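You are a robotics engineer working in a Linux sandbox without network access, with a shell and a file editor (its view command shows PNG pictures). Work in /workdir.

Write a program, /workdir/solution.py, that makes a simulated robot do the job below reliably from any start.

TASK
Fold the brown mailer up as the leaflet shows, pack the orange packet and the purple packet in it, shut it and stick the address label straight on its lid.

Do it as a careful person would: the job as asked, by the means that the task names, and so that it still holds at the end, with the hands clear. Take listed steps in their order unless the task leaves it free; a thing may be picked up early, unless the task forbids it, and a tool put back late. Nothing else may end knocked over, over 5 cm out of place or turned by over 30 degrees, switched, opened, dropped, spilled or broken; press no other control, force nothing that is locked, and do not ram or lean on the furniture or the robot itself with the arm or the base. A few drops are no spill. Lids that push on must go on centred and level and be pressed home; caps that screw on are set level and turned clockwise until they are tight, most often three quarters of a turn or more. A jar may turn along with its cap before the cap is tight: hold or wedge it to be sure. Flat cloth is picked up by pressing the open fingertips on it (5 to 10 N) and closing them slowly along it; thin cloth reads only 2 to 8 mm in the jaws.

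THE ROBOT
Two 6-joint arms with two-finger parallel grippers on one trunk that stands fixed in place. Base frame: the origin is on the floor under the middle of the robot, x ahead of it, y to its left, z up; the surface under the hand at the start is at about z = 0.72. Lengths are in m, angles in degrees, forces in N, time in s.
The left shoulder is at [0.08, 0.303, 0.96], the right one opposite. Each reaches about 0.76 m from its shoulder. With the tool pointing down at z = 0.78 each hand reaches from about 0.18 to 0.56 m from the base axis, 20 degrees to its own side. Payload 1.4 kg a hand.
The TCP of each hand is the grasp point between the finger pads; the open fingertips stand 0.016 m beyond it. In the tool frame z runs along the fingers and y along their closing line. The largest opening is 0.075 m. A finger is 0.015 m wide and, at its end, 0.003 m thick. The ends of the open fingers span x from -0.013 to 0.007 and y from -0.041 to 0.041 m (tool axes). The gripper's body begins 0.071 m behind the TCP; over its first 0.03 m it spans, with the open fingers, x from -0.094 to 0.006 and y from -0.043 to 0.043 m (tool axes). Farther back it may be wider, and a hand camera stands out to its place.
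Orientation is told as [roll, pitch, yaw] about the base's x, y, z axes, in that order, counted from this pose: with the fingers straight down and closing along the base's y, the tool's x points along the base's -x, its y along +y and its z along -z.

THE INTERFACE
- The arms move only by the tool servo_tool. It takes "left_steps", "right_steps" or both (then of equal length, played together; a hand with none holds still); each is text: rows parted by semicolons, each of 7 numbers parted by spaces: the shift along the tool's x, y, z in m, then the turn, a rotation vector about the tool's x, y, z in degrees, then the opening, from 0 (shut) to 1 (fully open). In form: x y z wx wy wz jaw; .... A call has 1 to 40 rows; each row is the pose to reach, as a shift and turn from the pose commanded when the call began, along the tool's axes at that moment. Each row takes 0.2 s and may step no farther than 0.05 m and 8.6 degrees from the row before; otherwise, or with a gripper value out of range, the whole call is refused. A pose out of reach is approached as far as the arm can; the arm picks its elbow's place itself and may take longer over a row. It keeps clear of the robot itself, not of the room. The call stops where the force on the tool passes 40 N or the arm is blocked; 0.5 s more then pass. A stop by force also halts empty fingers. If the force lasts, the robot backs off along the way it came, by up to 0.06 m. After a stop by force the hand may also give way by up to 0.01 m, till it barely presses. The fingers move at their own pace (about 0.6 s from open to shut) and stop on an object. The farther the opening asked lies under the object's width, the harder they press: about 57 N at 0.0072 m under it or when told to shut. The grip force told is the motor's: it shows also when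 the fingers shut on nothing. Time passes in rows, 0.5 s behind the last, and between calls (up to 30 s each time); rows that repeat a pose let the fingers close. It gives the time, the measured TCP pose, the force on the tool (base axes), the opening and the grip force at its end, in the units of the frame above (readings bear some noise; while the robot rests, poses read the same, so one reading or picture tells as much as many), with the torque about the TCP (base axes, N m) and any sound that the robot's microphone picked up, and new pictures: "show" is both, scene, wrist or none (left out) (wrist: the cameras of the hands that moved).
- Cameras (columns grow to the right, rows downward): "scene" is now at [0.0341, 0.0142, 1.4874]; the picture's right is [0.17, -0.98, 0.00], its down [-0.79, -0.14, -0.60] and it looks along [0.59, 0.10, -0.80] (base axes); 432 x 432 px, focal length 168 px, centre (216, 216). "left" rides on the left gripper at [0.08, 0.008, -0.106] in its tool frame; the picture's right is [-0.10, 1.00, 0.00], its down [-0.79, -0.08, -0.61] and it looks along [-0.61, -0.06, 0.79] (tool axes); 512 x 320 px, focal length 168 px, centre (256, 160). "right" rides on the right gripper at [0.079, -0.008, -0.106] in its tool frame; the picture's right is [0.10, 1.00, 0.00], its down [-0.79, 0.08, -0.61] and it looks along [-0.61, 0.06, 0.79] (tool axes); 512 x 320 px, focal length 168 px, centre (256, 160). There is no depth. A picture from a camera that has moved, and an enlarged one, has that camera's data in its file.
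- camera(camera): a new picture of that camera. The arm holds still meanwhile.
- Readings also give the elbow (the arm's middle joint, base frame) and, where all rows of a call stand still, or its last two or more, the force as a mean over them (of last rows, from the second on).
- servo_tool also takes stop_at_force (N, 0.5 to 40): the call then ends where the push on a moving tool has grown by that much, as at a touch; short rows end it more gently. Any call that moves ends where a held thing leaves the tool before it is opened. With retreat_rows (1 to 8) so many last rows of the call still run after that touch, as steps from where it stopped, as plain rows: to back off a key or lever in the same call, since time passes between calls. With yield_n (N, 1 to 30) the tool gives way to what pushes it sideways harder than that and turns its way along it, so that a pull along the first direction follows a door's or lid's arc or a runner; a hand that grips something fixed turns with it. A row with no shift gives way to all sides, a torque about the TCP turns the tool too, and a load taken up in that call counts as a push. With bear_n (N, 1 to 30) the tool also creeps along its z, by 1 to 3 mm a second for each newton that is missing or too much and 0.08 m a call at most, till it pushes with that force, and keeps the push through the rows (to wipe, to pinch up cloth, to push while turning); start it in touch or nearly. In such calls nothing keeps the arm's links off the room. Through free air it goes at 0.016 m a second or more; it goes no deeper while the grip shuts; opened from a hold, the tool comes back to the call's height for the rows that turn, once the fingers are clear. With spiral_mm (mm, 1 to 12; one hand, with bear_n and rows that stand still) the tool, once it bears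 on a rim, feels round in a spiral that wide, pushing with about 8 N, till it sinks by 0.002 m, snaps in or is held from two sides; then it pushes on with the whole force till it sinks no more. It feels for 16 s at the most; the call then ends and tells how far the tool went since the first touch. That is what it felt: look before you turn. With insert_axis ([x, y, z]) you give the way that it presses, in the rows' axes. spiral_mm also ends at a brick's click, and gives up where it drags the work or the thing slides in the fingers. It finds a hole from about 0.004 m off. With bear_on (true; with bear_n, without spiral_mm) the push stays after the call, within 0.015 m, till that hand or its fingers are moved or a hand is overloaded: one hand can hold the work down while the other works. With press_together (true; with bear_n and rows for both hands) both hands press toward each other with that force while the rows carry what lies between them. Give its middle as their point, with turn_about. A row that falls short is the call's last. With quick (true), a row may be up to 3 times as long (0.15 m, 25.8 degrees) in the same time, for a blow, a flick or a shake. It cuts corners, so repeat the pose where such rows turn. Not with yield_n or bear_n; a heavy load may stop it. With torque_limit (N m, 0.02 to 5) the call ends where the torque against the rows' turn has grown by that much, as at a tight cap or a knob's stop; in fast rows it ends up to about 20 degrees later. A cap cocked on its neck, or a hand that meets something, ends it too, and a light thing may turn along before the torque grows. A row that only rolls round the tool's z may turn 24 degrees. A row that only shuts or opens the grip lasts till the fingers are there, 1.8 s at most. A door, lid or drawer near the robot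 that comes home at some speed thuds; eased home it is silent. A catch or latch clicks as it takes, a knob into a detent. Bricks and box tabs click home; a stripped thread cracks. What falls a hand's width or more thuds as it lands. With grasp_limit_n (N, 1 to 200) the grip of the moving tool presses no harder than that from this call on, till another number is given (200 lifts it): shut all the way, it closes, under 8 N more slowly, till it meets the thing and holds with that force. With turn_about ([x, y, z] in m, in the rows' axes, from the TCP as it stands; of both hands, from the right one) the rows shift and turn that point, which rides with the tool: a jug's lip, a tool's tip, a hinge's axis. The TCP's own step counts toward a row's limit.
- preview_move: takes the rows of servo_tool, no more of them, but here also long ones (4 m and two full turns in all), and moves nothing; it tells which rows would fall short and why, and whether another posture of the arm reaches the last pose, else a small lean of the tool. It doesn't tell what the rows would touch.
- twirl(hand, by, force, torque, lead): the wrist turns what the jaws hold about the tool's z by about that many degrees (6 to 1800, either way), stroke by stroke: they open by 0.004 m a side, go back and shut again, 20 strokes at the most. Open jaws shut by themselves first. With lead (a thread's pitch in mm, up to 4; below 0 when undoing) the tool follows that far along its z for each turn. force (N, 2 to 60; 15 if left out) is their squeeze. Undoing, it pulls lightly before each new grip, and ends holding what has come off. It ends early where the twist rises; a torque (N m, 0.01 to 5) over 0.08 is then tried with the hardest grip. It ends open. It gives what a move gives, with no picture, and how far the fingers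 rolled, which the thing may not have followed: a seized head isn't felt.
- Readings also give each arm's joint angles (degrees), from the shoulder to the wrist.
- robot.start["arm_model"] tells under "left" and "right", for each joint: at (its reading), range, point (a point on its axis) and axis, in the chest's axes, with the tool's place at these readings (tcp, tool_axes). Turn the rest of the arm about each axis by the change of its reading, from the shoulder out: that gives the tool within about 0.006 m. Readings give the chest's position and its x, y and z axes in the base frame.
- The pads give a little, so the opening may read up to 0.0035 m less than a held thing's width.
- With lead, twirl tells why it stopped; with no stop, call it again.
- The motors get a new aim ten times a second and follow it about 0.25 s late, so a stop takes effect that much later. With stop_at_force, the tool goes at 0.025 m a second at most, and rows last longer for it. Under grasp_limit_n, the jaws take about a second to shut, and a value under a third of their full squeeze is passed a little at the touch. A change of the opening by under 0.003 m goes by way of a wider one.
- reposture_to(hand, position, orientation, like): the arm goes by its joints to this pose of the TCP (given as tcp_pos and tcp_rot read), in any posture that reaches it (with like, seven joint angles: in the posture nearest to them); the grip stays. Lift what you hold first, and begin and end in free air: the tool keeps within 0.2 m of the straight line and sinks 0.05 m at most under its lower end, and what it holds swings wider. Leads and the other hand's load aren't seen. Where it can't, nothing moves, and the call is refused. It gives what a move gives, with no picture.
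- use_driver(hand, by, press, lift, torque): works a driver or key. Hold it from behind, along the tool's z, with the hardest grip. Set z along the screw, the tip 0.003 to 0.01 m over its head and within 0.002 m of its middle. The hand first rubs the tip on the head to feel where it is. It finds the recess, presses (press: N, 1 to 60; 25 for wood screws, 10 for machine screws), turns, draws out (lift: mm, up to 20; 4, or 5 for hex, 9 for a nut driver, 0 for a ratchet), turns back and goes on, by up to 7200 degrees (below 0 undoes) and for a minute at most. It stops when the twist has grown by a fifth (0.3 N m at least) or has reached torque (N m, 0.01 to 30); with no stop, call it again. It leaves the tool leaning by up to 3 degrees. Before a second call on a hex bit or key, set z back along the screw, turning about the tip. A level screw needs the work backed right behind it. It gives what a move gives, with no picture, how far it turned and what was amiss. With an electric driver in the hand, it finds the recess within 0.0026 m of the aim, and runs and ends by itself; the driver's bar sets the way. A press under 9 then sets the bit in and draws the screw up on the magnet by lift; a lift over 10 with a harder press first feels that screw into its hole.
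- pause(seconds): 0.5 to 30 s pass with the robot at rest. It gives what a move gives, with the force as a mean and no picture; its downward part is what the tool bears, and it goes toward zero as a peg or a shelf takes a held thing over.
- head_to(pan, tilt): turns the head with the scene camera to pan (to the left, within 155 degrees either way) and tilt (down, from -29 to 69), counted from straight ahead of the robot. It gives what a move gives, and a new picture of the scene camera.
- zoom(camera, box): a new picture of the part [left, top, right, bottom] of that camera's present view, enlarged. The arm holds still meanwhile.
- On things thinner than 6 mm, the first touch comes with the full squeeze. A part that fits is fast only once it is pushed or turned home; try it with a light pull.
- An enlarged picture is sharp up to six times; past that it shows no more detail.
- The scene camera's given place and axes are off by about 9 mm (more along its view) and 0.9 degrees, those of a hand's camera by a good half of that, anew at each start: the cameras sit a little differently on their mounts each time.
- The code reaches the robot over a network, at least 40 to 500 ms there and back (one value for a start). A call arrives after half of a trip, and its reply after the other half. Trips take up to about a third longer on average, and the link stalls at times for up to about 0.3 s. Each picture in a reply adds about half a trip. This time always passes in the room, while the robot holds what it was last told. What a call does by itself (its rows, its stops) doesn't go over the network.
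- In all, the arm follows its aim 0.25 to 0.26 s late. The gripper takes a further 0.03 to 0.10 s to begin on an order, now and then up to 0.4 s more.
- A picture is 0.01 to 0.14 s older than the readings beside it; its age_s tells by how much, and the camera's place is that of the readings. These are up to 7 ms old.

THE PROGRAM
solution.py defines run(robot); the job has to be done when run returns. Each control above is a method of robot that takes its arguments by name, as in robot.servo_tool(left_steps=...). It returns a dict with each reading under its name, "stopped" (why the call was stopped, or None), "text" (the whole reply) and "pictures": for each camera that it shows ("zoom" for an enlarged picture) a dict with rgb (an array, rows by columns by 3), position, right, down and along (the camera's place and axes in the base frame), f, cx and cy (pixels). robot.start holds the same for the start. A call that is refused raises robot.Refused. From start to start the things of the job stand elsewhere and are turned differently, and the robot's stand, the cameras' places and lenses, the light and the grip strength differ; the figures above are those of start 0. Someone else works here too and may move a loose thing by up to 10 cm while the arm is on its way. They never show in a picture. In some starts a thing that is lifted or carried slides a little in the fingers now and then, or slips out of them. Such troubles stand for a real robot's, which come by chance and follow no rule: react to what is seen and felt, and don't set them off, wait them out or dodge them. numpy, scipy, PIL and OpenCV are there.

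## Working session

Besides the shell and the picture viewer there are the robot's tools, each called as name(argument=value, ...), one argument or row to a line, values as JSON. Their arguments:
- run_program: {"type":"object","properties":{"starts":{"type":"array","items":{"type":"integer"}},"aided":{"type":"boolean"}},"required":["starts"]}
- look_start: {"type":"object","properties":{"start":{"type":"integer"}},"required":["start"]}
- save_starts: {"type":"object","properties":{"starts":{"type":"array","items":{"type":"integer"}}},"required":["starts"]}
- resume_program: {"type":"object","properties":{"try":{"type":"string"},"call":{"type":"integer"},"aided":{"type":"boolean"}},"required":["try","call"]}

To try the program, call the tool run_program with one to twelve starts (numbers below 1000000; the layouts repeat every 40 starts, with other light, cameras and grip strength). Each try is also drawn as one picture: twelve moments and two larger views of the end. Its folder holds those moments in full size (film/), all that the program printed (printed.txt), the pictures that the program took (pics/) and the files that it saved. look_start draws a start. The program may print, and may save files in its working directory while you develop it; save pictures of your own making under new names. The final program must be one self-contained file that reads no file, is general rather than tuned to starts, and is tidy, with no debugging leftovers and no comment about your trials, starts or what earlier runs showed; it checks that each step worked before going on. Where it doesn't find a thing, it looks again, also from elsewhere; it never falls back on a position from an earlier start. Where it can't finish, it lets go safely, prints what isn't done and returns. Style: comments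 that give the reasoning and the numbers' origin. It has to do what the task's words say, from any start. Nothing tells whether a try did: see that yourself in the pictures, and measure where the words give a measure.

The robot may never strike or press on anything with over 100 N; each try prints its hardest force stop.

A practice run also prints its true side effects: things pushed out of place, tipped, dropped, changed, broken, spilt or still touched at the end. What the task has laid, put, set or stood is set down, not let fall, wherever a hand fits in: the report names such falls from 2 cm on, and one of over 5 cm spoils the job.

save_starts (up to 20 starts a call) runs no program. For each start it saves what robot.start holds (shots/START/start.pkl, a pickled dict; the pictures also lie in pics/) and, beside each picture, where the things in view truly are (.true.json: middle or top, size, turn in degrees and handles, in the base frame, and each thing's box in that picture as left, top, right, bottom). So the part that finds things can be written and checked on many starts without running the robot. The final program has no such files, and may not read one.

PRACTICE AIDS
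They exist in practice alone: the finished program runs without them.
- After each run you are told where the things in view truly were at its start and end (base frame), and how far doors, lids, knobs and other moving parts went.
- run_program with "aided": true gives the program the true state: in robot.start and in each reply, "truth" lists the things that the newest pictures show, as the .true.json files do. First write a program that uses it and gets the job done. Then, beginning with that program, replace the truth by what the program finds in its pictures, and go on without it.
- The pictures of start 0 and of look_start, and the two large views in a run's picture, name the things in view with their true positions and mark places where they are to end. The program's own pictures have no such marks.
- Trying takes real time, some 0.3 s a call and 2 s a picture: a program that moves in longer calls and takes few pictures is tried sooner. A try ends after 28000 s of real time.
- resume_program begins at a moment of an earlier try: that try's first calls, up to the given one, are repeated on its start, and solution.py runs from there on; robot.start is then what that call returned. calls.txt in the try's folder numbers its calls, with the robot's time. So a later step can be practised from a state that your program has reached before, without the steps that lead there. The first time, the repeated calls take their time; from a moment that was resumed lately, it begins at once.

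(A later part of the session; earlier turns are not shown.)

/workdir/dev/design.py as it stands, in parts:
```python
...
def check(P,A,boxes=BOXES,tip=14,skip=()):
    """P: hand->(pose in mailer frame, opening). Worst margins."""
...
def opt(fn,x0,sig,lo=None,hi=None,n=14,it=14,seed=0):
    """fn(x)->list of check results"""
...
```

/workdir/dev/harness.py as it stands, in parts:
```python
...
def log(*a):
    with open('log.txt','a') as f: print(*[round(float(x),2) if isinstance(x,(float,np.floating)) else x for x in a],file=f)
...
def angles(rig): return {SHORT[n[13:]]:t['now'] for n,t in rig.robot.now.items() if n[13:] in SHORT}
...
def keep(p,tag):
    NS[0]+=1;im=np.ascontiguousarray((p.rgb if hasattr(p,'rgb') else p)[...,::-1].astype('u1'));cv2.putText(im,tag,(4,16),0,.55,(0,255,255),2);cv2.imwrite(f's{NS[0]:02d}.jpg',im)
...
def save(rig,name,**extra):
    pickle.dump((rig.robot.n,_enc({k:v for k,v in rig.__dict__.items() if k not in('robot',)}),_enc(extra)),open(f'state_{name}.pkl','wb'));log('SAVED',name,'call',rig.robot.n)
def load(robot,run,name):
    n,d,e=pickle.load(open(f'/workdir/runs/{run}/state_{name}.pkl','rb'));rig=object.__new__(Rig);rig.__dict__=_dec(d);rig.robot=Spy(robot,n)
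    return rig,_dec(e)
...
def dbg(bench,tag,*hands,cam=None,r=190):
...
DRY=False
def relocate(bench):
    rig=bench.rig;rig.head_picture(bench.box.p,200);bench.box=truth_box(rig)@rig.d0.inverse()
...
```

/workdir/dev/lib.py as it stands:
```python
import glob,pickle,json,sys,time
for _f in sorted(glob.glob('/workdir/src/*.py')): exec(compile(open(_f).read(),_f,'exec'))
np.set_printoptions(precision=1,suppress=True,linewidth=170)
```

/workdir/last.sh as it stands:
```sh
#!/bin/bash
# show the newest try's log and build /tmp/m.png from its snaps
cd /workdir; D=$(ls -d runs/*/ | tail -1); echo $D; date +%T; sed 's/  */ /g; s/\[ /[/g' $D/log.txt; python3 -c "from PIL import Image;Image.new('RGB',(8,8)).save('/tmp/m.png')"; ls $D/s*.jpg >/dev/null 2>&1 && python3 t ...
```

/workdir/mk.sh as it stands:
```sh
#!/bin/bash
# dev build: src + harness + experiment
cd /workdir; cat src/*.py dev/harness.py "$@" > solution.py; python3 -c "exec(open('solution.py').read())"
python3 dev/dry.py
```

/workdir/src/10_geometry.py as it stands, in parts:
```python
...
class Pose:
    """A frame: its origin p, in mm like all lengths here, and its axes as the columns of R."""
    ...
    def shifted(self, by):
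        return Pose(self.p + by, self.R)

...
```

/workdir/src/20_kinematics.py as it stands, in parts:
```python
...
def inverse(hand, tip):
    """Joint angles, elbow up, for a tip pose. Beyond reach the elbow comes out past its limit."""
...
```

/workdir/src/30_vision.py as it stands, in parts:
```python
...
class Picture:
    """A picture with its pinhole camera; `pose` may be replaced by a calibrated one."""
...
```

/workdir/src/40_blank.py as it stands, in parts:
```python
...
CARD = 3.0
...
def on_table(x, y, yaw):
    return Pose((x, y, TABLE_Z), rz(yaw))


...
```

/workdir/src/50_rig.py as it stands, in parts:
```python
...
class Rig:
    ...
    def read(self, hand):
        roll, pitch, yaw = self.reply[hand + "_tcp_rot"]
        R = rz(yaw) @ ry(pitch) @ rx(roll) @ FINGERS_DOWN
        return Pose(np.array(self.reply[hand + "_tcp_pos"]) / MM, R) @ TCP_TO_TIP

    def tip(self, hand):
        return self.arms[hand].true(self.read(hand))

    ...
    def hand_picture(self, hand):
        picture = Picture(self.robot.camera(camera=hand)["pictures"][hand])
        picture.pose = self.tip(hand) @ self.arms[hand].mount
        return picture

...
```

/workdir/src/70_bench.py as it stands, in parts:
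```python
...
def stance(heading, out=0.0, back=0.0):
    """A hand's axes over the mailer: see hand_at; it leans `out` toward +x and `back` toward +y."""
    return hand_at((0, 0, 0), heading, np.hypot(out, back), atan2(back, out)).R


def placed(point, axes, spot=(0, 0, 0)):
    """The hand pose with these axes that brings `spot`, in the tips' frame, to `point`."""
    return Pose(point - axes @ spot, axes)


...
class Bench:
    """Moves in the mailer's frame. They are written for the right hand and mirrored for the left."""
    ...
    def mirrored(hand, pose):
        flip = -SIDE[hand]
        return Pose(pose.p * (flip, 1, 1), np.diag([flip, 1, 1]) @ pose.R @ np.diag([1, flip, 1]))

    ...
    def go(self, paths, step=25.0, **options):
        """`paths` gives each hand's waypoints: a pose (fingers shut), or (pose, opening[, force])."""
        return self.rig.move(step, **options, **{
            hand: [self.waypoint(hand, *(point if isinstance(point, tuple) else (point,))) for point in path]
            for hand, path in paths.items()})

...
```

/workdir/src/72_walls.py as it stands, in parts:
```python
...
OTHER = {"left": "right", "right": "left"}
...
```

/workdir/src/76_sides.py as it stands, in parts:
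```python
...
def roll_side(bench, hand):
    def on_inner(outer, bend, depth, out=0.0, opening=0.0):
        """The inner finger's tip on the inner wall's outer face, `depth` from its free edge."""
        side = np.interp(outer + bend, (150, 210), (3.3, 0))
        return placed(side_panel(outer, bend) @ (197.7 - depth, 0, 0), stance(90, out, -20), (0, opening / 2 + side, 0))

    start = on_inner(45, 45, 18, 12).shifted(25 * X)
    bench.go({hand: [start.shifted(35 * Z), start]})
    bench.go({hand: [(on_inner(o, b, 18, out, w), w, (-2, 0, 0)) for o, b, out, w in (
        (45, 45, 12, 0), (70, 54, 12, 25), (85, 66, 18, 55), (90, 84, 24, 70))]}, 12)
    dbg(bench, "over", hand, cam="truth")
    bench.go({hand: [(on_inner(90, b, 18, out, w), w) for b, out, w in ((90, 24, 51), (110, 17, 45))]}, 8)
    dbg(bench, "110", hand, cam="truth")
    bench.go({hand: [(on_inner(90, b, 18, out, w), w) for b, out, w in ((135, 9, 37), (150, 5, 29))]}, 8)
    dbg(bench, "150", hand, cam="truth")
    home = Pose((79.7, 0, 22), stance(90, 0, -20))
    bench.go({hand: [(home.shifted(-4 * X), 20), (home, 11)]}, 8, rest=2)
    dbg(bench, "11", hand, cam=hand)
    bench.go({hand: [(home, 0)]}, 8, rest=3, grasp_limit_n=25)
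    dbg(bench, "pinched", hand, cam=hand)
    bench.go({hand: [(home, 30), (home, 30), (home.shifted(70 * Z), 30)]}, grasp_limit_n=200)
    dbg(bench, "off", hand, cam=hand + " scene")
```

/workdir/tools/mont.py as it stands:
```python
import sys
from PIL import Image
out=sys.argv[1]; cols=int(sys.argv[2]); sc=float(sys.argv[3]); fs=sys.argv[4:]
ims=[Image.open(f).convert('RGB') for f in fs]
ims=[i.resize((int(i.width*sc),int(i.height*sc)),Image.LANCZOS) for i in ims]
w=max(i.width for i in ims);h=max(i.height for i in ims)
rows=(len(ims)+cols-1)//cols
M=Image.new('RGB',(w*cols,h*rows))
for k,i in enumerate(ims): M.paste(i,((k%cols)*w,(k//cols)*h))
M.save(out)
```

```bash
cd /workdir && cat src/20_kinematics.py src/30_vision.py src/40_blank.py src/60_calibrate.py dev/drag_test.py; ls tools; ls runs/059_start1 runs/059_start1/film
```

```text
# -------------------------------------------------------------- kinematics
# Link lengths are those of robot.start["arm_model"]. Hand poses are those of the
# fingertips, 16 mm beyond the TCP, since all folding is done with the tips.

TCP_TO_TIP = Pose((0, 0, 16))
WRIST_TO_TIP = np.array([44.0, 0, 182.3])
TOOL_AT_ZERO = np.array([[0, 0, 1], [0, 1, 0], [-1, 0, 0.0]])
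FINGERS_DOWN = np.diag([-1.0, 1, -1])
UPPER_ARM, FOREARM, FOREARM_RISE = 264.0, np.hypot(245, 60), atan2(60, 245)
JOINT_LOW = np.array([-140, -88, -72, -88, -88, -118])
JOINT_HIGH = np.array([140, 118, 85, 88, 88, 118])
SIDE = {"left": 1, "right": -1}


def arm_base(hand):
    return np.array([60.0, 300 * SIDE[hand], 960])


def forward(hand, q):
    """Tip pose for six joint angles (counted alike for both arms)."""
    pitch = q[1] + q[2] + q[3]
    wrist = (20 * X + ry(q[1]) @ (0, 0, UPPER_ARM) + ry(q[1] + q[2]) @ (245, 0, 60)
             + ry(pitch) @ (74, 0, 0))
    R = rz(q[0]) @ ry(pitch) @ rz(q[4]) @ rx(q[5]) @ TOOL_AT_ZERO
    return Pose(arm_base(hand) + rz(q[0]) @ wrist + R @ WRIST_TO_TIP, R)


def inverse(hand, tip):
    """Joint angles, elbow up, for a tip pose. Beyond reach the elbow comes out past its limit."""
    wrist = tip.p - tip.R @ WRIST_TO_TIP - arm_base(hand)
    pan = atan2(wrist[1], wrist[0])
    M = rz(-pan) @ tip.R @ TOOL_AT_ZERO.T
    pitch = 90 + wrap(atan2(-M[2, 0], M[0, 0]) - 90)
    sway = np.degrees(np.arcsin(np.clip(M[1, 0], -1, 1)))
    roll = atan2(-M[1, 2], M[1, 1])
    out, _, up = rz(-pan) @ wrist - 20 * X - ry(pitch) @ (74, 0, 0)
    bend = np.degrees(np.arccos(np.clip(
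        (out ** 2 + up ** 2 - UPPER_ARM ** 2 - FOREARM ** 2) / (2 * UPPER_ARM * FOREARM), -1, 1)))
    shoulder = atan2(out, up) - atan2(FOREARM * sin(bend), UPPER_ARM + FOREARM * cos(bend))
    elbow = bend - 90 + FOREARM_RISE
    return np.array([pan, shoulder, elbow, pitch - shoulder - elbow, sway, roll])


def joint_room(hand, tip):
    """Degrees that the joint nearest its limit has left; negative when out of reach."""
    q = inverse(hand, tip)
    return min((q - JOINT_LOW).min(), (JOINT_HIGH - q).min())


JOINT_STIFFNESS = np.array([220, 220, 220, 15, 15, 10.0])      # N m per radian, measured by pushing


def levers(hand, q):
    """How far the tips move for each joint's turn, in mm per radian."""
    here = forward(hand, q).p
    return np.array([forward(hand, q + nudge).p - here for nudge in 0.01 * np.eye(6)]) / np.radians(0.01)


def give(hand, tip):
    """The matrix that takes a force on the tips to the way they yield, in mm per N."""
    arms = levers(hand, inverse(hand, tip))
    return arms.T / JOINT_STIFFNESS @ arms * MM


def pushing(hand, tip, force):
    """The pose to command so that the soft joints leave the tips at `tip`, pushing with `force` N."""
    q = inverse(hand, tip)
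    return forward(hand, q + np.degrees(levers(hand, q) @ force * MM / JOINT_STIFFNESS))


# ---------------------------------------------------------------- pictures

class Picture:
    """A picture with its pinhole camera; `pose` may be replaced by a calibrated one."""

    def __init__(self, data):
        self.rgb = np.asarray(data["rgb"], np.float32)
        axes = np.column_stack([data["right"], data["down"], data["along"]])
        self.pose = Pose(np.array(data["position"]) / MM, Rotation.from_matrix(axes).as_matrix())
        self.f = data["f"]
        self.centre = np.array([data["cx"], data["cy"]]) - 0.5
        self.smooth = gaussian_filter(self.rgb, (0.7, 0.7, 0))
        red, green, _ = np.moveaxis(self.smooth, -1, 0)
        # Card is redder and the mat greener than grey, however bright the light is.
        self.redness = (red - green) / (red + green + 10)

    def project(self, points, pose=None):
        seen = (pose or self.pose).inverse() @ points
        return seen[..., :2] / np.maximum(seen[..., 2:], 1) * self.f + self.centre

    def rays(self, pixels):
        flat = (np.asarray(pixels, float) - self.centre) / self.f
        return np.concatenate([flat, np.ones_like(flat[..., :1])], -1) @ self.pose.R.T

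    def on_level(self, pixels, z):
        rays = self.rays(pixels)
        return self.pose.p + rays * (z - self.pose.p[2]) / rays[..., 2:]

    def holds(self, pixels, margin=3):
        size = np.array(self.rgb.shape[1::-1])
        return ((pixels >= margin) & (pixels < size - 1 - margin)).all(-1)

    def from_above(self, image, frame, xs, ys, z=0):
        """`image` resampled on a grid in a plane of `frame`; rows follow ys, columns xs."""
        gx, gy = np.meshgrid(xs, ys)
        pixels = self.project(frame @ np.stack([gx, gy, np.full(gx.shape, z)], -1))
        return cv2.remap(image, pixels.astype(np.float32), None, cv2.INTER_LINEAR)


def sample(image, pixels):
    if image.ndim == 3:
        return np.stack([sample(image[..., c], pixels) for c in range(image.shape[2])], -1)
    return map_coordinates(image, [pixels[..., 1], pixels[..., 0]], order=1, mode="nearest")


def points_along(lines, spacing, inset=0.0):
    """Points on polylines, kept `inset` from each corner, and the lines' directions there."""
    points, directions = [], []
    for line in lines:
        for a, b in zip(np.array(line, float), np.array(line[1:], float)):
            length = np.linalg.norm(b - a)
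            if length > 2 * inset:
                for s in np.linspace(inset, length - inset, max(2, int(length / spacing))):
                    points.append(a + (b - a) * s / length)
                    directions.append((b - a) / length)
    return np.array(points), np.array(directions)


def edge_in_picture(picture, points, directions, pose=None):
    """Pixels of points on edges, and the unit normals of those edges in the picture."""
    pixels = picture.project(points, pose)
    along = unit(picture.project(points + 0.1 * directions, pose) - pixels + 1e-12)
    return pixels, np.stack([-along[..., 1], along[..., 0]], -1)


# Outline of one open finger as its hand's camera sees it, in the fingertips' frame.
FINGER_OUTLINE = np.array([(3.2, 50.2, -33.3), (4.2, 46.1, -25.9), (4.8, 40.9, 1.2), (6, 37.5, -1),
                           (-6, 38.1, 1.5), (-32.5, 39.4, -23)])


def camera_shift_from_fingers(pictures, mount):
    """How far a hand's camera sits from its given mount, by where it sees the open fingers."""
    points, directions = points_along([FINGER_OUTLINE, FINGER_OUTLINE * (1, -1, 1)], 1.0, 0.3)
    _, normals = edge_in_picture(pictures[0], points, directions, mount)
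    best = np.zeros(3)
    for step, count in ((1.5, 12), (0.5, 4), (0.15, 4)):
        ticks = np.arange(-count, count + 1) * step
        shifts = best + np.stack(np.meshgrid(ticks, ticks, ticks[::2]), -1).reshape(-1, 3) @ mount.R.T
        pixels = pictures[0].project(points - shifts[:, None], mount).astype(np.float32)
        across = (normals * max(step, 1)).astype(np.float32)
        score = 0
        for picture in pictures:
            one, other = (cv2.remap(picture.smooth, pixels + s * across, None, cv2.INTER_LINEAR)
                          for s in (1, -1))
            score = score + np.sqrt(np.linalg.norm(one - other, axis=-1)).mean(1)
        best = shifts[score.argmax()]
    return best


# --------------------------------------------------------------- the blank
# The mailer's frame: origin on the table under the middle of its floor, x toward the
# right wall, y toward the lid. Sizes are measured on pictures of the flat blank.

CARD = 3.0
SLOT = [(74.3, 16.5), (74.3, 38.5), (78.7, 38.5), (78.7, 16.5), (74.3, 16.5)]
# Cut edges of the right half, with the card to their left. The narrow slits are left out.
HALF_OUTLINE = [
    [(10, -107), (80, -107)], [(80, -105.2), (102, -103.7), (127.8, -90), (127.8, -59)],
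    [(128, -54), (138.2, -54)], [(138.2, -50), (197.7, -47), (197.7, -38)],
    [(197.7, -17), (197.7, 17)], [(197.7, 38), (197.7, 47), (138.2, 50)], [(138.2, 54), (128, 54)],
    [(127.8, 59), (127.8, 90), (102, 103.7), (80, 105.2)], [(117.5, 153), (117.5, 186), (72, 202.5)],
    [(67, 211), (67, 235)], [(45, 257.7), (0, 257.7)],
    SLOT, [(x, -y) for x, y in SLOT[::-1]]]
BLANK_EDGES = ([[(x, y, CARD / 2) for x, y in line] for line in HALF_OUTLINE]
               + [[(-x, y, CARD / 2) for x, y in line[::-1]] for line in HALF_OUTLINE])
HALF_SHAPE = [(80, -107), (102, -104), (128, -90), (128, -54), (138, -54), (198, -47), (198, 47),
              (138, 54), (128, 54), (128, 90), (102, 104), (76, 108), (98, 124), (117.5, 153),
              (117.5, 186), (72, 203), (67, 240), (50, 258)]
BLANK_SHAPE = np.array(HALF_SHAPE + [(-x, y) for x, y in HALF_SHAPE[::-1]])


def on_table(x, y, yaw):
    return Pose((x, y, TABLE_Z), rz(yaw))


def search_blank(picture):
    """Rough pose of the flat blank: its shape, turned in steps, matched to the view from above."""
    cell = 4
    xs, ys = np.arange(-200, 1100, cell), np.arange(-750, 750, cell)
    redness = picture.from_above(picture.redness, on_table(0, 0, 0), xs, ys)
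    middle = redness[np.ix_(abs(ys) < 350, (xs > 250) & (xs < 650))]
    mat, card = np.percentile(middle, [20, 90])
    cardlike = np.clip((redness - (mat + card) / 2) / (card - mat) * 4, -1, 1).astype(np.float32)
    best = (-np.inf,)
    for yaw in range(0, 360, 4):
        shape = np.zeros((151, 151), np.uint8)
        cv2.fillPoly(shape, [np.rint(BLANK_SHAPE @ rz(yaw)[:2, :2].T / cell + 75).astype(np.int32)], 1)
        template = (2.0 * shape - cv2.dilate(shape, np.ones((11, 11)))).astype(np.float32)
        _, score, _, (column, row) = cv2.minMaxLoc(cv2.matchTemplate(cardlike, template, cv2.TM_CCORR))
        best = max(best, (score / abs(template).sum(), xs[column + 75], ys[row + 75], yaw))
    return on_table(*best[1:]), best[0]


def find_cut_edges(picture, points, directions, pose, reach):
    """Where, within `reach` pixels of each expected edge point, card gives way to the mat."""
    pixels, normals = edge_in_picture(picture, points, directions, pose)
    offsets = np.arange(-reach - 2, reach + 2.01, 0.25)
    probes = pixels[:, None] + normals[:, None] * offsets[:, None]
    red, redness = sample(picture.smooth[..., 0], probes), sample(picture.redness, probes)
    inside = picture.holds(pixels)
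    if inside.sum() < 20:
        return pixels, normals, np.zeros(len(pixels), bool)
    mat, card = np.percentile(redness[inside], [10, 85])
    step = ((red[:, 5:-11] - red[:, 11:-5]) * (redness[:, :-16] > 0.3 * mat + 0.7 * card)
            * (np.minimum(redness[:, 16:], redness[:, 12:-4]) < 0.4 * mat + 0.6 * card))
    found = pixels + normals * offsets[8:-8][step.argmax(1)][:, None]
    return found, normals, inside & (step.max(1) > 8)


def camera_from_edges(picture, pose, edges=BLANK_EDGES, reaches=(25, 15, 8, 4, 3)):
    """The camera's pose in the mailer's frame, refined from `pose`, and how many points fit."""
    points, directions = points_along(edges, 2.5, 2)
    fitting = 0
    for reach in reaches:
        found, normals, good = find_cut_edges(picture, points, directions, pose, reach)
        if good.sum() < 20:
            return pose, 0

        def moved(v):
            return Pose(pose.p + v[:3], turn(v[3:]) @ pose.R)

        def misses(v):
            return ((picture.project(points[good], moved(v)) - found[good]) * normals[good]).sum(1)

        fit = least_squares(misses, np.zeros(6), loss="cauchy", f_scale=reach / 6)
        pose, fitting = moved(fit.x), int((abs(fit.fun) < 1).sum())
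    return pose, fitting


# ------------------------------------------------------------- calibration

def calibration_views(hand, blank):
    """Poses over the blank that differ enough in roll and lean to tell the joints' errors apart."""
    toward = blank @ (0, 50, 0) - arm_base(hand)
    ahead = atan2(toward[1], toward[0])
    reach = min(np.hypot(*toward[:2]) - 20, 410)
    spot = arm_base(hand) * (1, 1, 0) + (reach * cos(ahead), reach * sin(ahead), TABLE_Z + 110)
    return [hand_at(spot, ahead + SIDE[hand] * roll, lean, ahead + SIDE[hand] * side)
            for roll, lean, side in ((50, 0, 0), (0, 25, 180), (-55, 0, 0), (-10, 25, -110), (20, 25, 110))]


def calibrate(rig, blank):
    """Find the joints' and hand cameras' errors, with the flat blank as the target."""
    views, shifts = [], {}
    for hand, arm in rig.arms.items():
        pictures, guess = [], blank
        for pose in calibration_views(hand, blank):
            rig.move(40, rest=1, **{hand: (pose, FULL_OPENING)})
            picture = rig.hand_picture(hand)
            pictures.append(picture)
            seen, fitting = camera_from_edges(picture, guess.inverse() @ picture.pose)
            if fitting > 150:
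                guess = picture.pose @ seen.inverse()
                views.append((hand, inverse(hand, rig.read(hand)), seen))
        shifts[hand] = camera_shift_from_fingers(pictures, arm.mount)
        rig.park(hand)

    def unpack(v):
        arms = {hand: (part[:6], Pose(rig.arms[hand].mount.p + part[6:9], turn(part[9:]) @ rig.arms[hand].mount.R))
                for hand, part in zip(HANDS, v[3:].reshape(2, 12))}
        return on_table(*(v[:3] + (*blank.p[:2], blank.yaw))), arms

    def misses(v):
        target, arms = unpack(v)
        out = []
        for hand, q, seen in views:
            miss = (target @ seen).inverse() @ forward(hand, q + arms[hand][0]) @ arms[hand][1]
            out += [miss.p, turn_vector(miss.R) / 0.25]
        for hand, part in zip(HANDS, v[3:].reshape(2, 12)):
            # The fingers fix where the tips lie in the camera's frame, best across its view.
            tips = arms[hand][1].inverse().p - rig.arms[hand].mount.shifted(shifts[hand]).inverse().p
            out += [part[:6] / 1.5, part[9:] / 0.4, tips / (0.3, 0.3, 1.0)]
        return np.concatenate(out)

    fit = least_squares(misses, np.zeros(27), loss="soft_l1", f_scale=2)
    blank, arms = unpack(fit.x)
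    for hand, arm in rig.arms.items():
        arm.offsets, arm.mount = arms[hand]
    log("calib", len(views), np.sqrt(np.mean(fit.fun ** 2)), fit.x, shifts)
    return blank


def main(robot):
    rig,e=load(robot,'006_start1','cal');bench=Bench(rig,e['B']);dbg(bench,'')
    def reaching(hand,p):
        d=p-arm_base(hand);a=atan2(d[1],d[0])
        return hand_at(p,a+0,np.interp(np.hypot(*d[:2]),(380,560),(0,40)),a+180)
    def drag(goal,spots,f):
        start=bench.box
        def at(h,s,z): return reaching(h,start.toward(goal,s)@(*spots[h],z))
        rig.move(**{h:[(at(h,0,z),0) for z in (40,10)] for h in spots})
        rig.move(5,**{h:[at(h,0,0),pushing(h,at(h,0,-2),(0,0,-f))] for h in spots})
        p0={h:rig.tip(h).p for h in spots}
        rig.move(10,rest=1,**{h:[pushing(h,at(h,s,-2),(f+3)*.7*unit(at(h,s+.01,0).p-at(h,s,0).p)-f*Z) for s in np.linspace(0,1,6)] for h in spots})
        dbg(bench,'dragged',*spots);p1={h:rig.tip(h).p for h in spots}
        rig.move(10,**{h:[rig.tip(h),rig.tip(h).shifted(30*Z)] for h in spots})
        relocate(bench)
        if DRY: bench.box=goal
        d=goal.inverse()@bench.box
        log('miss',d.p,d.yaw,'slip',[bench.box.inverse()@p1[h]-start.inverse()@p0[h] for h in spots])
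    two={'left':(-150,0),'right':(150,0)}
    drag(on_table(390,-20,-125),two,1)
    drag(on_table(400,-20,-90),two,4)
    drag(on_table(360,40,-90),{'left':(-40,0)},1)
    drag(on_table(400,-20,-90),{'right':(150,0)},1)
    drag(on_table(360,0,-90),two,1)
    rig.park('right','left');dbg(bench,'')
    save(rig,'placed',B=bench.box)
mont.py
runs/059_start1:
calls.txt
film
film.png
log.txt
pics
printed.txt
s01.jpg
s01.pkl
s02.jpg
s02.pkl
s03.jpg
s03.pkl
s04.jpg
s04.pkl
solution.py
state_raised.pkl
state_side.pkl

runs/059_start1/film:
00_274s.png
01_288s.png
02_288s.png
03_305s.png
04_323s.png
05_341s.png
06_341s.png
07_364s.png
08_385s.png
09_405s.png
10_405s.png
11_407s.png
```

View /workdir/start0/pics/000_scene.png

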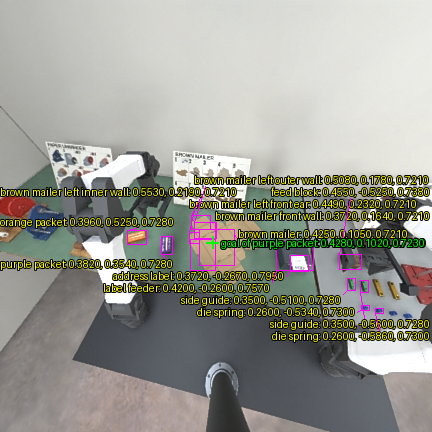

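```bash
cd /workdir && sed 's/  */ /g' runs/059_start1/log.txt; sed 's/  */ /g' runs/060_start1/log.txt; python3 tools/mont.py /tmp/m.png 2 1.2 runs/059_start1/s*.jpg
```

```text
 lag [ 1. -5. -5.] F [-1. 1.3 -1.1]
 lag [ 0. -4. -3.] F [-1.3 1.1 -2. ]
 lag [ 0. -1. -1.] F [-1.3 0.9 -2.1]
#139 t299 most d[0 -0 0] B=67 F=76 Lfe=-1 Lid=5 Rbe=148 Rfe=78 |r [49.6 33.8 15.8] e[0 2 1] F[ 1 -2 3]
#141 t303 off d[0 -0 0] Rbe=87 |r [153.3 24.2 67.3] e[1 0 0] F[-1 3 -2]
 lag [ 2. 4. -1.] F [-0.3 -1. -0.3]
 lag [ 1. 3. -1.] F [-0.1 -0.4 -0.6]
#147 t319 most d[1 -0 0] F=73 Rfe=149 |r [ 48.9 -35.3 15.6] e[-1 2 1] F[ 1 -2 1]
#149 t323 off d[1 -0 0] Rfe=89 |r [153.6 -25.5 66.3] e[ 1 -1 -1] F[ 0 1 -3]
#154 t337 stroke d[1 1 0] Ri=-2 Rt=3 |r [148.9 5. 57.7] e[-2 0 0] F[ 3 -3 1]
#159 t349 stroke d[1 1 0] Ri=13 Ro=3 Rt=58 |r [158.6 1.6 61. ] e[ 7 -4 4] F[ 3 -2 1]
#163 t356 gripped d[1 1 0] Rt=74 |r [141.9 6.2 42.8] e[ 2 -1 1] F[1 0 2] w2.1
#165 t364 up d[1 2 0] Rbe=93 Rfe=93 Ri=-5 Ro=91 Rt=15 |r [73.3 8.4 96.4] e[ 9 -2 0] F[ 6 -4 -6] w2.1
#167 t368 let go d[1 2 0] Rfe=89 Ri=1 Ro=49 Rt=36 |r [122.9 6.8 115.3] e[ 0 0 -1] F[ 0 1 -2] w19.9
#173 t388 righted d[2 2 0] B=78 F=80 Lid=2 Lw=-12 Rw=7 |r [150. 0.1 123.4] e[ 0 0 -2] F[ 1 5 -1]
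SAVED raised call 173
#176 t393 over d[2 2 0] Rbe=94 Rfe=90 Ri=15 Ro=90 Rt=63 |r [70.2 2.8 53.7] e[-1 0 2] F[ 0 -1 4] w70.3
#178 t395 110 d[2 2 0] F=82 Rbe=96 Ri=37 Rt=69 |r [64.1 3.1 43.3] e[-1 2 3] F[ 3 -4 3] w45.2
#180 t398 150 d[2 2 0] Ri=76 Rt=68 |r [71.3 4.4 31. ] e[-1 4 4] F[ 3 -3 7] w28.8
#182 t400 11 d[2 2 0] B=80 Rbe=90 Ri=111 Rt=63 |r [80.5 4.5 28. ] e[1 4 6] F[ 3 -3 12] w11.9
#184 t403 pinched d[2 2 0] Ri=117 Rw=4 |r [80.9 4.6 26.9] e[1 5 5] F[ 5 -5 9] w8.7
#187 t405 off d[2 2 0] B=78 F=80 Rbe=87 Rfe=88 Ri=65 Ro=52 Rt=37 |r [78.3 0.5 92. ] e[-1 1 0] F[ 0 0 -4] w29.8
SAVED side call 188
#77 t145 d[-0 -0 0] F=80 Lfe=-1 Rfe=-1 |r [ 26.2 -82.2 89.1] e[ 0 -1 0] F[-1 4 -2] |l [52.3 26.7 71.6] e[-1 -1 -1] F[ 0 0 -3] w36.5
#82 t157 5 d[0 1 0] F=142 Lfe=-16 Rfe=-16 |r [ 44.4 -19.4 29.5] e[-5 1 5] F[ 1 -5 11]
#84 t160 10 d[0 1 0] F=145 Lfe=-23 Rfe=-23 |r [ 45. -18.5 27.7] e[-10 2 7] F[ 0 -2 12]
#86 t162 18 d[0 1 0] F=149 Lfe=-38 Rfe=-38 |r [ 45.3 -16.6 24.4] e[-17 5 9] F[ 1 -4 13]
#88 t165 28 d[0 1 0] F=157 Lfe=-65 Rfe=-65 |r [ 46.7 -13.9 19.1] e[-25 8 10] F[-4 -2 11]
#90 t191 held d[2 1 0] F=158 Lfe=-69 Rfe=-69 |r [ 47.5 -13.4 18.6] e[-25 9 10] F[-3 -2 9]
#92 t194 off d[2 1 0] F=95 Lfe=-39 Rfe=-39 |r [ 39.1 -77.1 92.4] e[-1 -1 0] F[-2 1 -4]
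```

View /tmp/m.png

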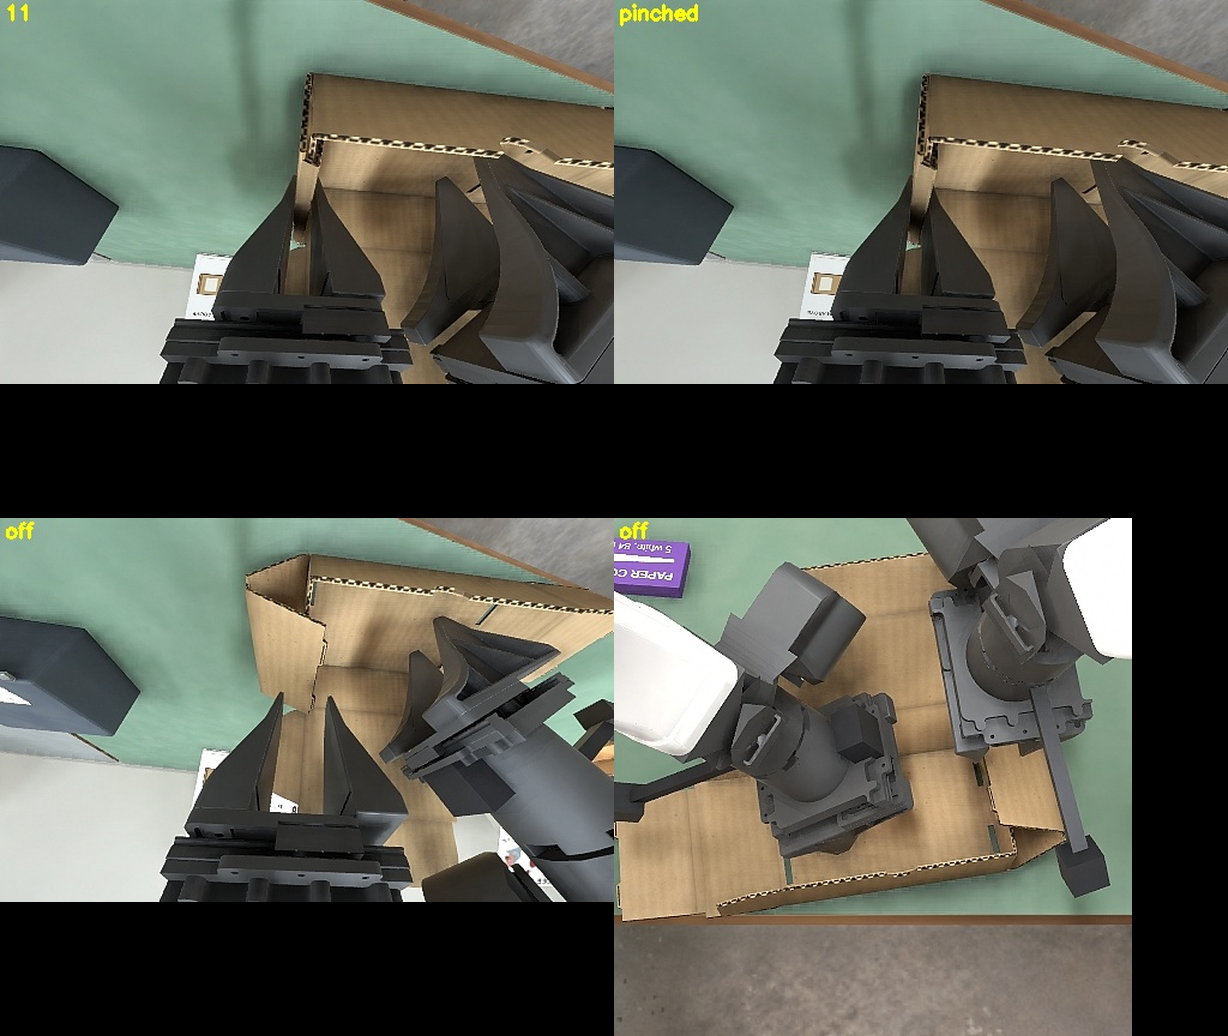

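```bash
cd /workdir
python3 - <<'E'
s=open('src/76_sides.py').read()
a=s.index('    bench.go({hand: [(home, 0)]}, 8, rest=3, grasp_limit_n=25)')
s=s[:a]+'''    bench.go({hand: [(home, 0)]}, 8, rest=3, grasp_limit_n=25)
    dbg(bench, "pinched", hand, cam="truth")
    z = bench.tip(hand).p[2]
    def inner_only(out, w):
        return placed((74.8, 3, z), stance(90, out, -20), (0, w / 2, 0))
    bench.go({hand: [(inner_only(out, w), w, (f, 0, -f)) for out, w, f in ((0, 9, 1), (-2, 16, 3), (-5, 30, 4))]}, 5, rest=2, grasp_limit_n=200)
    dbg(bench, "inner", hand, cam=hand)
    for f in (7, 11, 16):
        bench.go({hand: [(inner_only(-5, 30), 30, (0.6 * f, 0, -f))]}, 5, rest=2)
        dbg(bench, f"down {f}", hand, cam="truth")
    bench.go({hand: [(home, 30), (home, 30), (home.shifted(70 * Z), 30)]}, grasp_limit_n=200)
    dbg(bench, "off", hand, cam=hand)


'''
open('src/76_sides.py','w').write(s)
E
cat > dev/e2.py <<'E'
def main(robot):
    rig,e=load(robot,'059_start1','raised');bench=Bench(rig,e['B'])
    roll_side(bench,'right')
    relocate(bench);save(rig,'side',B=bench.box)
E
./mk.sh dev/e2.py
```

```text
dry done
```

resume_program(
  try="059_start1",
  call=173,
  aided=true,
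)

```text
start 1: the program ran to its end; ended at 416 s after 22 calls; force stops 0; side effects: ord mailer is still touched; picture: runs/061_start1/film.png
truly, at the start (base frame, m): brown mailer middle [0.414, -0.024, 0.721], turned -91.0 degrees; orange packet middle [0.505, 0.259, 0.728], turned 54.0 degrees; brown mailer inside top [0.418, -0.024, 0.723], turned -91.0 degrees; purple packet middle [0.601, 0.2, 0.728], turned 85.0 degrees; address label middle [0.459, -0.368, 0.795], turned -84.0 degrees; brown mailer right front ear middle [0.333, -0.125, 0.721], turned to -0.0 degrees (shut 90.0, open 0.0); pin cap middle [0.38, 0.535, 0.738], turned -47.0 degrees; brown mailer right wall top middle [0.412, -0.166, 0.721], turned to 0.0 degrees (shut 90.0, open 0.0); brown mailer right outer wall middle [0.412, -0.135, 0.721], turned to -0.0 degrees (shut 90.0, open 0.0); brown mailer right inner wall middle [0.411, -0.196, 0.721], turned to 0.0 degrees (shut 90.0, open 0.0); brown mailer front wall middle [0.334, -0.023, 0.721], turned to 0.0 degrees (shut 90.0, open 0.0); wooden hub middle [0.39, 0.615, 0.746], turned -118.0 degrees; axle cap middle [0.445, 0.534, 0.742], turned 81.0 degrees; brown mailer right back ear middle [0.491, -0.128, 0.721], turned to 0.0 degrees (shut 90.0, open 0.0); bobbin cradle middle [0.465, 0.58, 0.73], turned -90.0 degrees; brown mailer back wall middle [0.494, -0.025, 0.721], turned to -0.0 degrees (shut 90.0, open 0.0)
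truly, at the end (base frame, m): brown mailer middle [0.367, -0.015, 0.721], turned -81.0 degrees; orange packet middle [0.505, 0.259, 0.728], turned 54.0 degrees; brown mailer inside top [0.371, -0.015, 0.723], turned -81.0 degrees; purple packet middle [0.601, 0.2, 0.728], turned 85.0 degrees; address label middle [0.459, -0.368, 0.795], turned -84.0 degrees; brown mailer right inner wall middle [0.382, -0.106, 0.781], turned to 70.3 degrees (shut 90.0, open 0.0); brown mailer left outer wall middle [0.35, 0.094, 0.722], turned to 0.2 degrees (shut 90.0, open 0.0); brown mailer front wall middle [0.311, -0.024, 0.748], turned to 80.3 degrees (shut 90.0, open 0.0); brown mailer right wall top middle [0.386, -0.131, 0.768], turned to 37.5 degrees (shut 90.0, open 0.0); brown mailer back wall middle [0.425, -0.006, 0.749], turned to 78.0 degrees (shut 90.0, open 0.0); brown mailer right lid wing middle [0.452, -0.094, 0.826], turned to 3.9 degrees (shut 90.0, open 0.0); brown mailer right front ear middle [0.346, -0.1, 0.751], turned to 88.6 degrees (shut 90.0, open 0.0); brown mailer left front ear middle [0.294, 0.077, 0.747], turned to -1.0 degrees (shut 90.0, open 0.0); brown mailer left back ear middle [0.408, 0.096, 0.747], turned to -0.7 degrees (shut 90.0, open 0.0); brown mailer right back ear middle [0.415, -0.089, 0.752], turned to 87.2 degrees (shut 90.0, open 0.0); brown mailer right outer wall middle [0.383, -0.114, 0.743], turned to 51.7 degrees (shut 90.0, open 0.0)
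truly, parts that move: brown mailer right front ear turns from 90 (shut) to 0 (open) degrees: -0 at the start, -0 to 150.6 on the way, 88.6 at the end; brown mailer right wall top turns from 90 (shut) to 0 (open) degrees: 0 at the start, -0.2 to 74.3 on the way, 37.5 at the end; brown mailer right outer wall turns from 90 (shut) to 0 (open) degrees: -0 at the start, -0 to 91.2 on the way, 51.7 at the end; brown mailer right inner wall turns from 90 (shut) to 0 (open) degrees: 0 at the start, -5.4 to 118.4 on the way, 70.3 at the end; brown mailer front wall turns from 90 (shut) to 0 (open) degrees: 0 at the start, 0 to 81.7 on the way, 80.3 at the end; brown mailer right back ear turns from 90 (shut) to 0 (open) degrees: 0 at the start, 0 to 150.5 on the way, 87.2 at the end; brown mailer back wall turns from 90 (shut) to 0 (open) degrees: -0 at the start, -0 to 80.8 on the way, 78 at the end; brown mailer left inner wall turns from 90 (shut) to 0 (open) degrees: 1.1 at the start, 0.6 to 1.1 on the way, 0.6 at the end
```

```bash
cd /workdir && ./last.sh 2 1
```

```text
runs/061_start1/
19:12:11
#176 t393 over d[2 2 0] B=78 F=80 Rbe=93 Rfe=90 Ri=14 Ro=90 Rt=64 Rw=7 |r [70.4 2.8 54.2] e[-1 0 2] F[1 -3 3] w70.0
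#178 t395 110 d[2 2 0] Rbe=95 Ri=36 Rt=70 |r [64.4 2.9 43. ] e[-1 2 2] F[1 1 3] w44.9
#180 t397 150 d[2 2 0] F=82 Ri=75 Rt=68 |r [71.1 4.1 31.6] e[-1 4 4] F[2 -3 5] w29.0
#182 t399 11 d[2 2 0] B=79 Rbe=92 Ri=109 Rt=64 |r [79.7 4.4 28.1] e[0 4 6] F[0 -1 12] w12.9
#184 t402 pinched d[2 2 0] B=80 Rbe=90 Ri=117 Rt=62 Rw=5 |r [81.2 4.3 27.5] e[2 4 6] F[0 2 10] w8.3
#186 t406 inner d[2 2 0] |r [94.9 2.2 26.4] e[-11 9 2] F[-2 2 1] w29.8
#188 t408 down 7 d[2 2 0] |r [95.6 1. 25.3] e[-11 12 3] F[-4 2 2] w29.8
#190 t410 down 11 d[2 2 0] |r [96.9 -1.9 21.8] e[-20 17 3] F[-4 -1 2] w30.1
#192 t412 down 16 d[2 2 0] |r [98.4 -4.2 18.6] e[-31 25 3] F[-8 3 6] w30.5
#194 t415 off d[2 2 0] B=78 F=80 Rbe=87 Rfe=89 Ri=70 Ro=52 Rt=38 |r [79.1 0.5 90. ] e[-1 1 -2] F[0 1 -3] w29.7
SAVED side call 195
```

View /tmp/m.png

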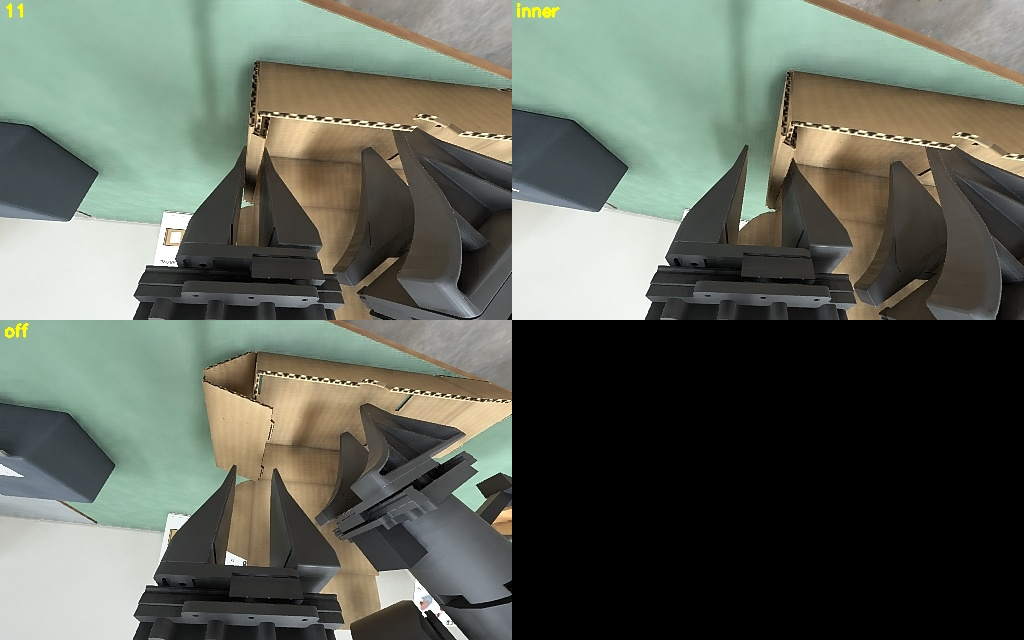

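```bash
cd /workdir && python3 - <<'E'
s=open('src/76_sides.py').read()
a=s.index('    bench.go({hand: [(home, 0)]}, 8, rest=3, grasp_limit_n=25)')
s=s[:a]+'''    bench.go({hand: [(home, 0)]}, 8, rest=3, grasp_limit_n=25)
    home = Pose(bench.tip(hand).p, home.R)
    bench.go({hand: [(home, 8.5)]}, 8, rest=3)
    dbg(bench, "pinched", hand, cam="truth")
    other = OTHER[hand]
    held = Pose((32, 0, CARD), stance(180, 30, 0))
    top = Pose((-77, -38, 58), stance(180, 55, -8))
    bench.go({other: [(held, 36), (held.shifted((20, 0, 75)), 36), top.shifted((30, 0, 25)), top.shifted(15 * Z)]})
    for f in (0, 6, 12, 20):
        bench.go({other: [(top, 0, (0, 0, -f))]}, 5, rest=2)
        dbg(bench, f"down {f}", other, cam=hand if f in (0, 20) else "truth")
    bench.go({hand: [(home, 30), (home, 30)]}, grasp_limit_n=200)
    dbg(bench, "open", other, cam=hand)
    bench.go({other: [top, top.shifted((60, 0, 60))]})
    bench.go({hand: [(home.shifted(70 * Z), 30)]})
    dbg(bench, "off", hand, cam=hand)


'''
open('src/76_sides.py','w').write(s)
E
./mk.sh dev/e2.py
```

```text
{'hands': (1, 'finger', 'finger', 12)} roll_side:bench.go({other: [(held, 36), (held.shifted((20, 0, 75)), 36), top.shi
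{'hands': (1, 'finger', 'body', 0)} roll_side:bench.go({other: [(top, 0, (0, 0, -f))]}, 5, rest=2)
{'hands': (1, 'finger', 'body', 0)} roll_side:bench.go({other: [(top, 0, (0, 0, -f))]}, 5, rest=2)
{'hands': (1, 'finger', 'body', 0)} roll_side:bench.go({other: [(top, 0, (0, 0, -f))]}, 5, rest=2)
{'hands': (1, 'finger', 'body', 0)} roll_side:bench.go({other: [(top, 0, (0, 0, -f))]}, 5, rest=2)
{'hands': (1, 'finger', 'finger', 0)} roll_side:bench.go({hand: [(home, 30), (home, 30)]}, grasp_limit_n=200)
{'hands': (1, 'finger', 'body', 1)} roll_side:bench.go({other: [top, top.shifted((60, 0, 60))]})
dry done
```

```bash
cd /workdir && cat > /tmp/d.py <<'E'
exec(open('/workdir/dev/design.py').read())
A={'front':85,'back':85,'R front ear':90,'R back ear':90,'R outer':90,'R top':90,'R inner':90}
boxes=[on_table(365,-10,-85)]
def fn(x):
    R=Pose((80,x[4],27),stance(90,0,x[5]))
    L=Bench.mirrored('left',Pose((-77,x[0],58),stance(*x[1:4])))
    r=check({'left':(L,0),'right':(R,30)},A,boxes,skip=('R outer','R top','R inner','R front ear','R back ear'))
    return [r]
for s,x0 in enumerate([(-38,90,55,0,10,-20),(38,90,55,0,-10,-20),(-38,40,45,0,10,-20)]):
    opt(fn,x0,(5,25,10,15,10,8),(-44,17,0,-50,-25,-40),(44,253,80,50,25,0),seed=s)
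E
python3 /tmp/d.py
```

```text
best 1.0 [-40. 109.  46. -10.  10. -39.]
   ql=55/2,0 bar=33 cardl=12/front table=35 qr=41/2,0 cardr=23/lid hands=2/finger,finger
best -1.4 [ 39.  59.  57.  10. -14. -30.]
   ql=37/4,0 bar=29 cardl=-1/back table=22 qr=44/2,0 cardr=15/front hands=27/finger,finger
best -0.6 [-34.  39.  32. -30.  25. -12.]
   ql=13/5,0 bar=35 cardl=11/front table=41 qr=61/3,0 cardr=-0/R wing hands=16/finger,cam
```

```bash
cd /workdir && cat >> dev/harness.py <<'E'
def closeup(bench,cam,point,r,tag=''):
    rig=bench.rig
    if DRY: return
    P=rig.tip(cam)@rig.arms[cam].mount;q=P.inverse()@(bench.box@point);f=rig.__dict__.setdefault('ff',{}).get(cam) or rig.ff.setdefault(cam,rig.hand_picture(cam).f)
    c=q[:2]/q[2]*f+(256,160);h=f*r/q[2]*np.array((1.6,1))
    p=Picture(rig.robot.zoom(camera=cam,box=[int(v) for v in np.r_[np.maximum(c-h,0),np.minimum(c+h,(511,319))]])['pictures']['zoom']);p.pose=P;keep(p,tag);return p
E
python3 - <<'E'
s=open('src/76_sides.py').read()
a=s.index('    home = Pose((79.7, 0, 22)')
s=s[:a]+'''    home = Pose((79.7, 0, 22), stance(90, 0, -20))
    bench.go({hand: [(home.shifted(-4 * X), 20)]}, 8, rest=2)
    other = OTHER[hand]
    held = Pose((32, 0, CARD), stance(180, 30, 0))
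    bench.go({other: [(held, 36), (held.shifted((0, 0, 15)), 36), (Pose((20, 0, 20), stance(180, 45, 0)), 75)]})
    for w in (20, 14, 11, 0):
        bench.go({hand: [(home.shifted(-max(w - 10, 0) * 0.4 * X), w)]}, 8, rest=3, grasp_limit_n=25)
        closeup(bench, other, (76, 0, 28), 36, str(w))
        dbg(bench, str(w), hand, cam="truth"); log({k: v for k, v in angles(bench.rig).items() if k in ("Ro", "Rt", "Ri")})
    closeup(bench, other, (76, -28, 5), 14, "tab")
    closeup(bench, hand, (78, -50, 45), 18, "end")


'''
open('src/76_sides.py','w').write(s)
E
./mk.sh dev/e2.py
```

```text
dry done
```

resume_program(
  try="059_start1",
  call=173,
  aided=true,
)

```text
start 1: the program ran to its end; ended at 414 s after 26 calls; force stops 0; side effects: ord mailer right side is still touched; ord mailer right inner is still touched; ord mailer lid is still touched; ord mailer right dust is still touched; picture: runs/062_start1/film.png
truly, at the start (base frame, m): brown mailer middle [0.414, -0.024, 0.721], turned -91.0 degrees; orange packet middle [0.505, 0.259, 0.728], turned 54.0 degrees; brown mailer inside top [0.418, -0.024, 0.723], turned -91.0 degrees; purple packet middle [0.601, 0.2, 0.728], turned 85.0 degrees; address label middle [0.459, -0.368, 0.795], turned -84.0 degrees; brown mailer right front ear middle [0.333, -0.125, 0.721], turned to -0.0 degrees (shut 90.0, open 0.0); pin cap middle [0.38, 0.535, 0.738], turned -47.0 degrees; brown mailer right wall top middle [0.412, -0.166, 0.721], turned to 0.0 degrees (shut 90.0, open 0.0); brown mailer right outer wall middle [0.412, -0.135, 0.721], turned to -0.0 degrees (shut 90.0, open 0.0); brown mailer right inner wall middle [0.411, -0.196, 0.721], turned to 0.0 degrees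 (shut 90.0, open 0.0); brown mailer front wall middle [0.334, -0.023, 0.721], turned to 0.0 degrees (shut 90.0, open 0.0); wooden hub middle [0.39, 0.615, 0.746], turned -118.0 degrees; axle cap middle [0.445, 0.534, 0.742], turned 81.0 degrees; brown mailer right back ear middle [0.491, -0.128, 0.721], turned to 0.0 degrees (shut 90.0, open 0.0); bobbin cradle middle [0.465, 0.58, 0.73], turned -90.0 degrees; brown mailer back wall middle [0.494, -0.025, 0.721], turned to -0.0 degrees (shut 90.0, open 0.0)
truly, at the end (base frame, m): brown mailer middle [0.366, -0.01, 0.722], turned -81.0 degrees; orange packet middle [0.505, 0.259, 0.728], turned 54.0 degrees; brown mailer inside top [0.37, -0.01, 0.723], turned -81.0 degrees; purple packet middle [0.601, 0.2, 0.728], turned 85.0 degrees; brown mailer right inner wall middle [0.378, -0.086, 0.753], turned to 116.7 degrees (shut 90.0, open 0.0); brown mailer right outer wall middle [0.379, -0.092, 0.749], turned to 90.3 degrees (shut 90.0, open 0.0); brown mailer right wall top middle [0.379, -0.089, 0.778], turned to 63.0 degrees (shut 90.0, open 0.0); brown mailer right front ear middle [0.345, -0.095, 0.751], turned to 89.8 degrees (shut 90.0, open 0.0); brown mailer right back ear middle [0.412, -0.084, 0.751], turned to 89.8 degrees (shut 90.0, open 0.0); brown mailer front wall middle [0.31, -0.02, 0.749], turned to 80.9 degrees (shut 90.0, open 0.0); brown mailer back wall middle [0.422, -0.001, 0.749], turned to 80.7 degrees (shut 90.0, open 0.0); brown mailer left outer wall middle [0.348, 0.099, 0.722], turned to 0.1 degrees (shut 90.0, open 0.0); brown mailer left front ear middle [0.293, 0.082, 0.748], turned to -1.0 degrees (shut 90.0, open 0.0); brown mailer left back ear middle [0.405, 0.1, 0.748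], turned to -0.7 degrees (shut 90.0, open 0.0); brown mailer right lid wing middle [0.447, -0.09, 0.827], turned to 3.2 degrees (shut 90.0, open 0.0); brown mailer lid middle [0.433, 0.0, 0.827], turned to 1.8 degrees (shut 90.0, open 0.0)
truly, parts that move: brown mailer right front ear turns from 90 (shut) to 0 (open) degrees: -0 at the start, -0 to 95.6 on the way, 89.8 at the end; brown mailer right wall top turns from 90 (shut) to 0 (open) degrees: 0 at the start, 0 to 74.6 on the way, 63 at the end; brown mailer right outer wall turns from 90 (shut) to 0 (open) degrees: -0 at the start, -0 to 91.2 on the way, 90.3 at the end; brown mailer right inner wall turns from 90 (shut) to 0 (open) degrees: 0 at the start, 0 to 116.7 on the way, 116.7 at the end; brown mailer front wall turns from 90 (shut) to 0 (open) degrees: 0 at the start, 0 to 80.9 on the way, 80.9 at the end; brown mailer right back ear turns from 90 (shut) to 0 (open) degrees: 0 at the start, 0 to 98.5 on the way, 89.8 at the end; brown mailer back wall turns from 90 (shut) to 0 (open) degrees: -0 at the start, -0 to 80.7 on the way, 80.7 at the end; brown mailer left outer wall turns from 90 (shut) to 0 (open) degrees: 0.2 at the start, 0.1 to 0.2 on the way, 0.1 at the end
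```

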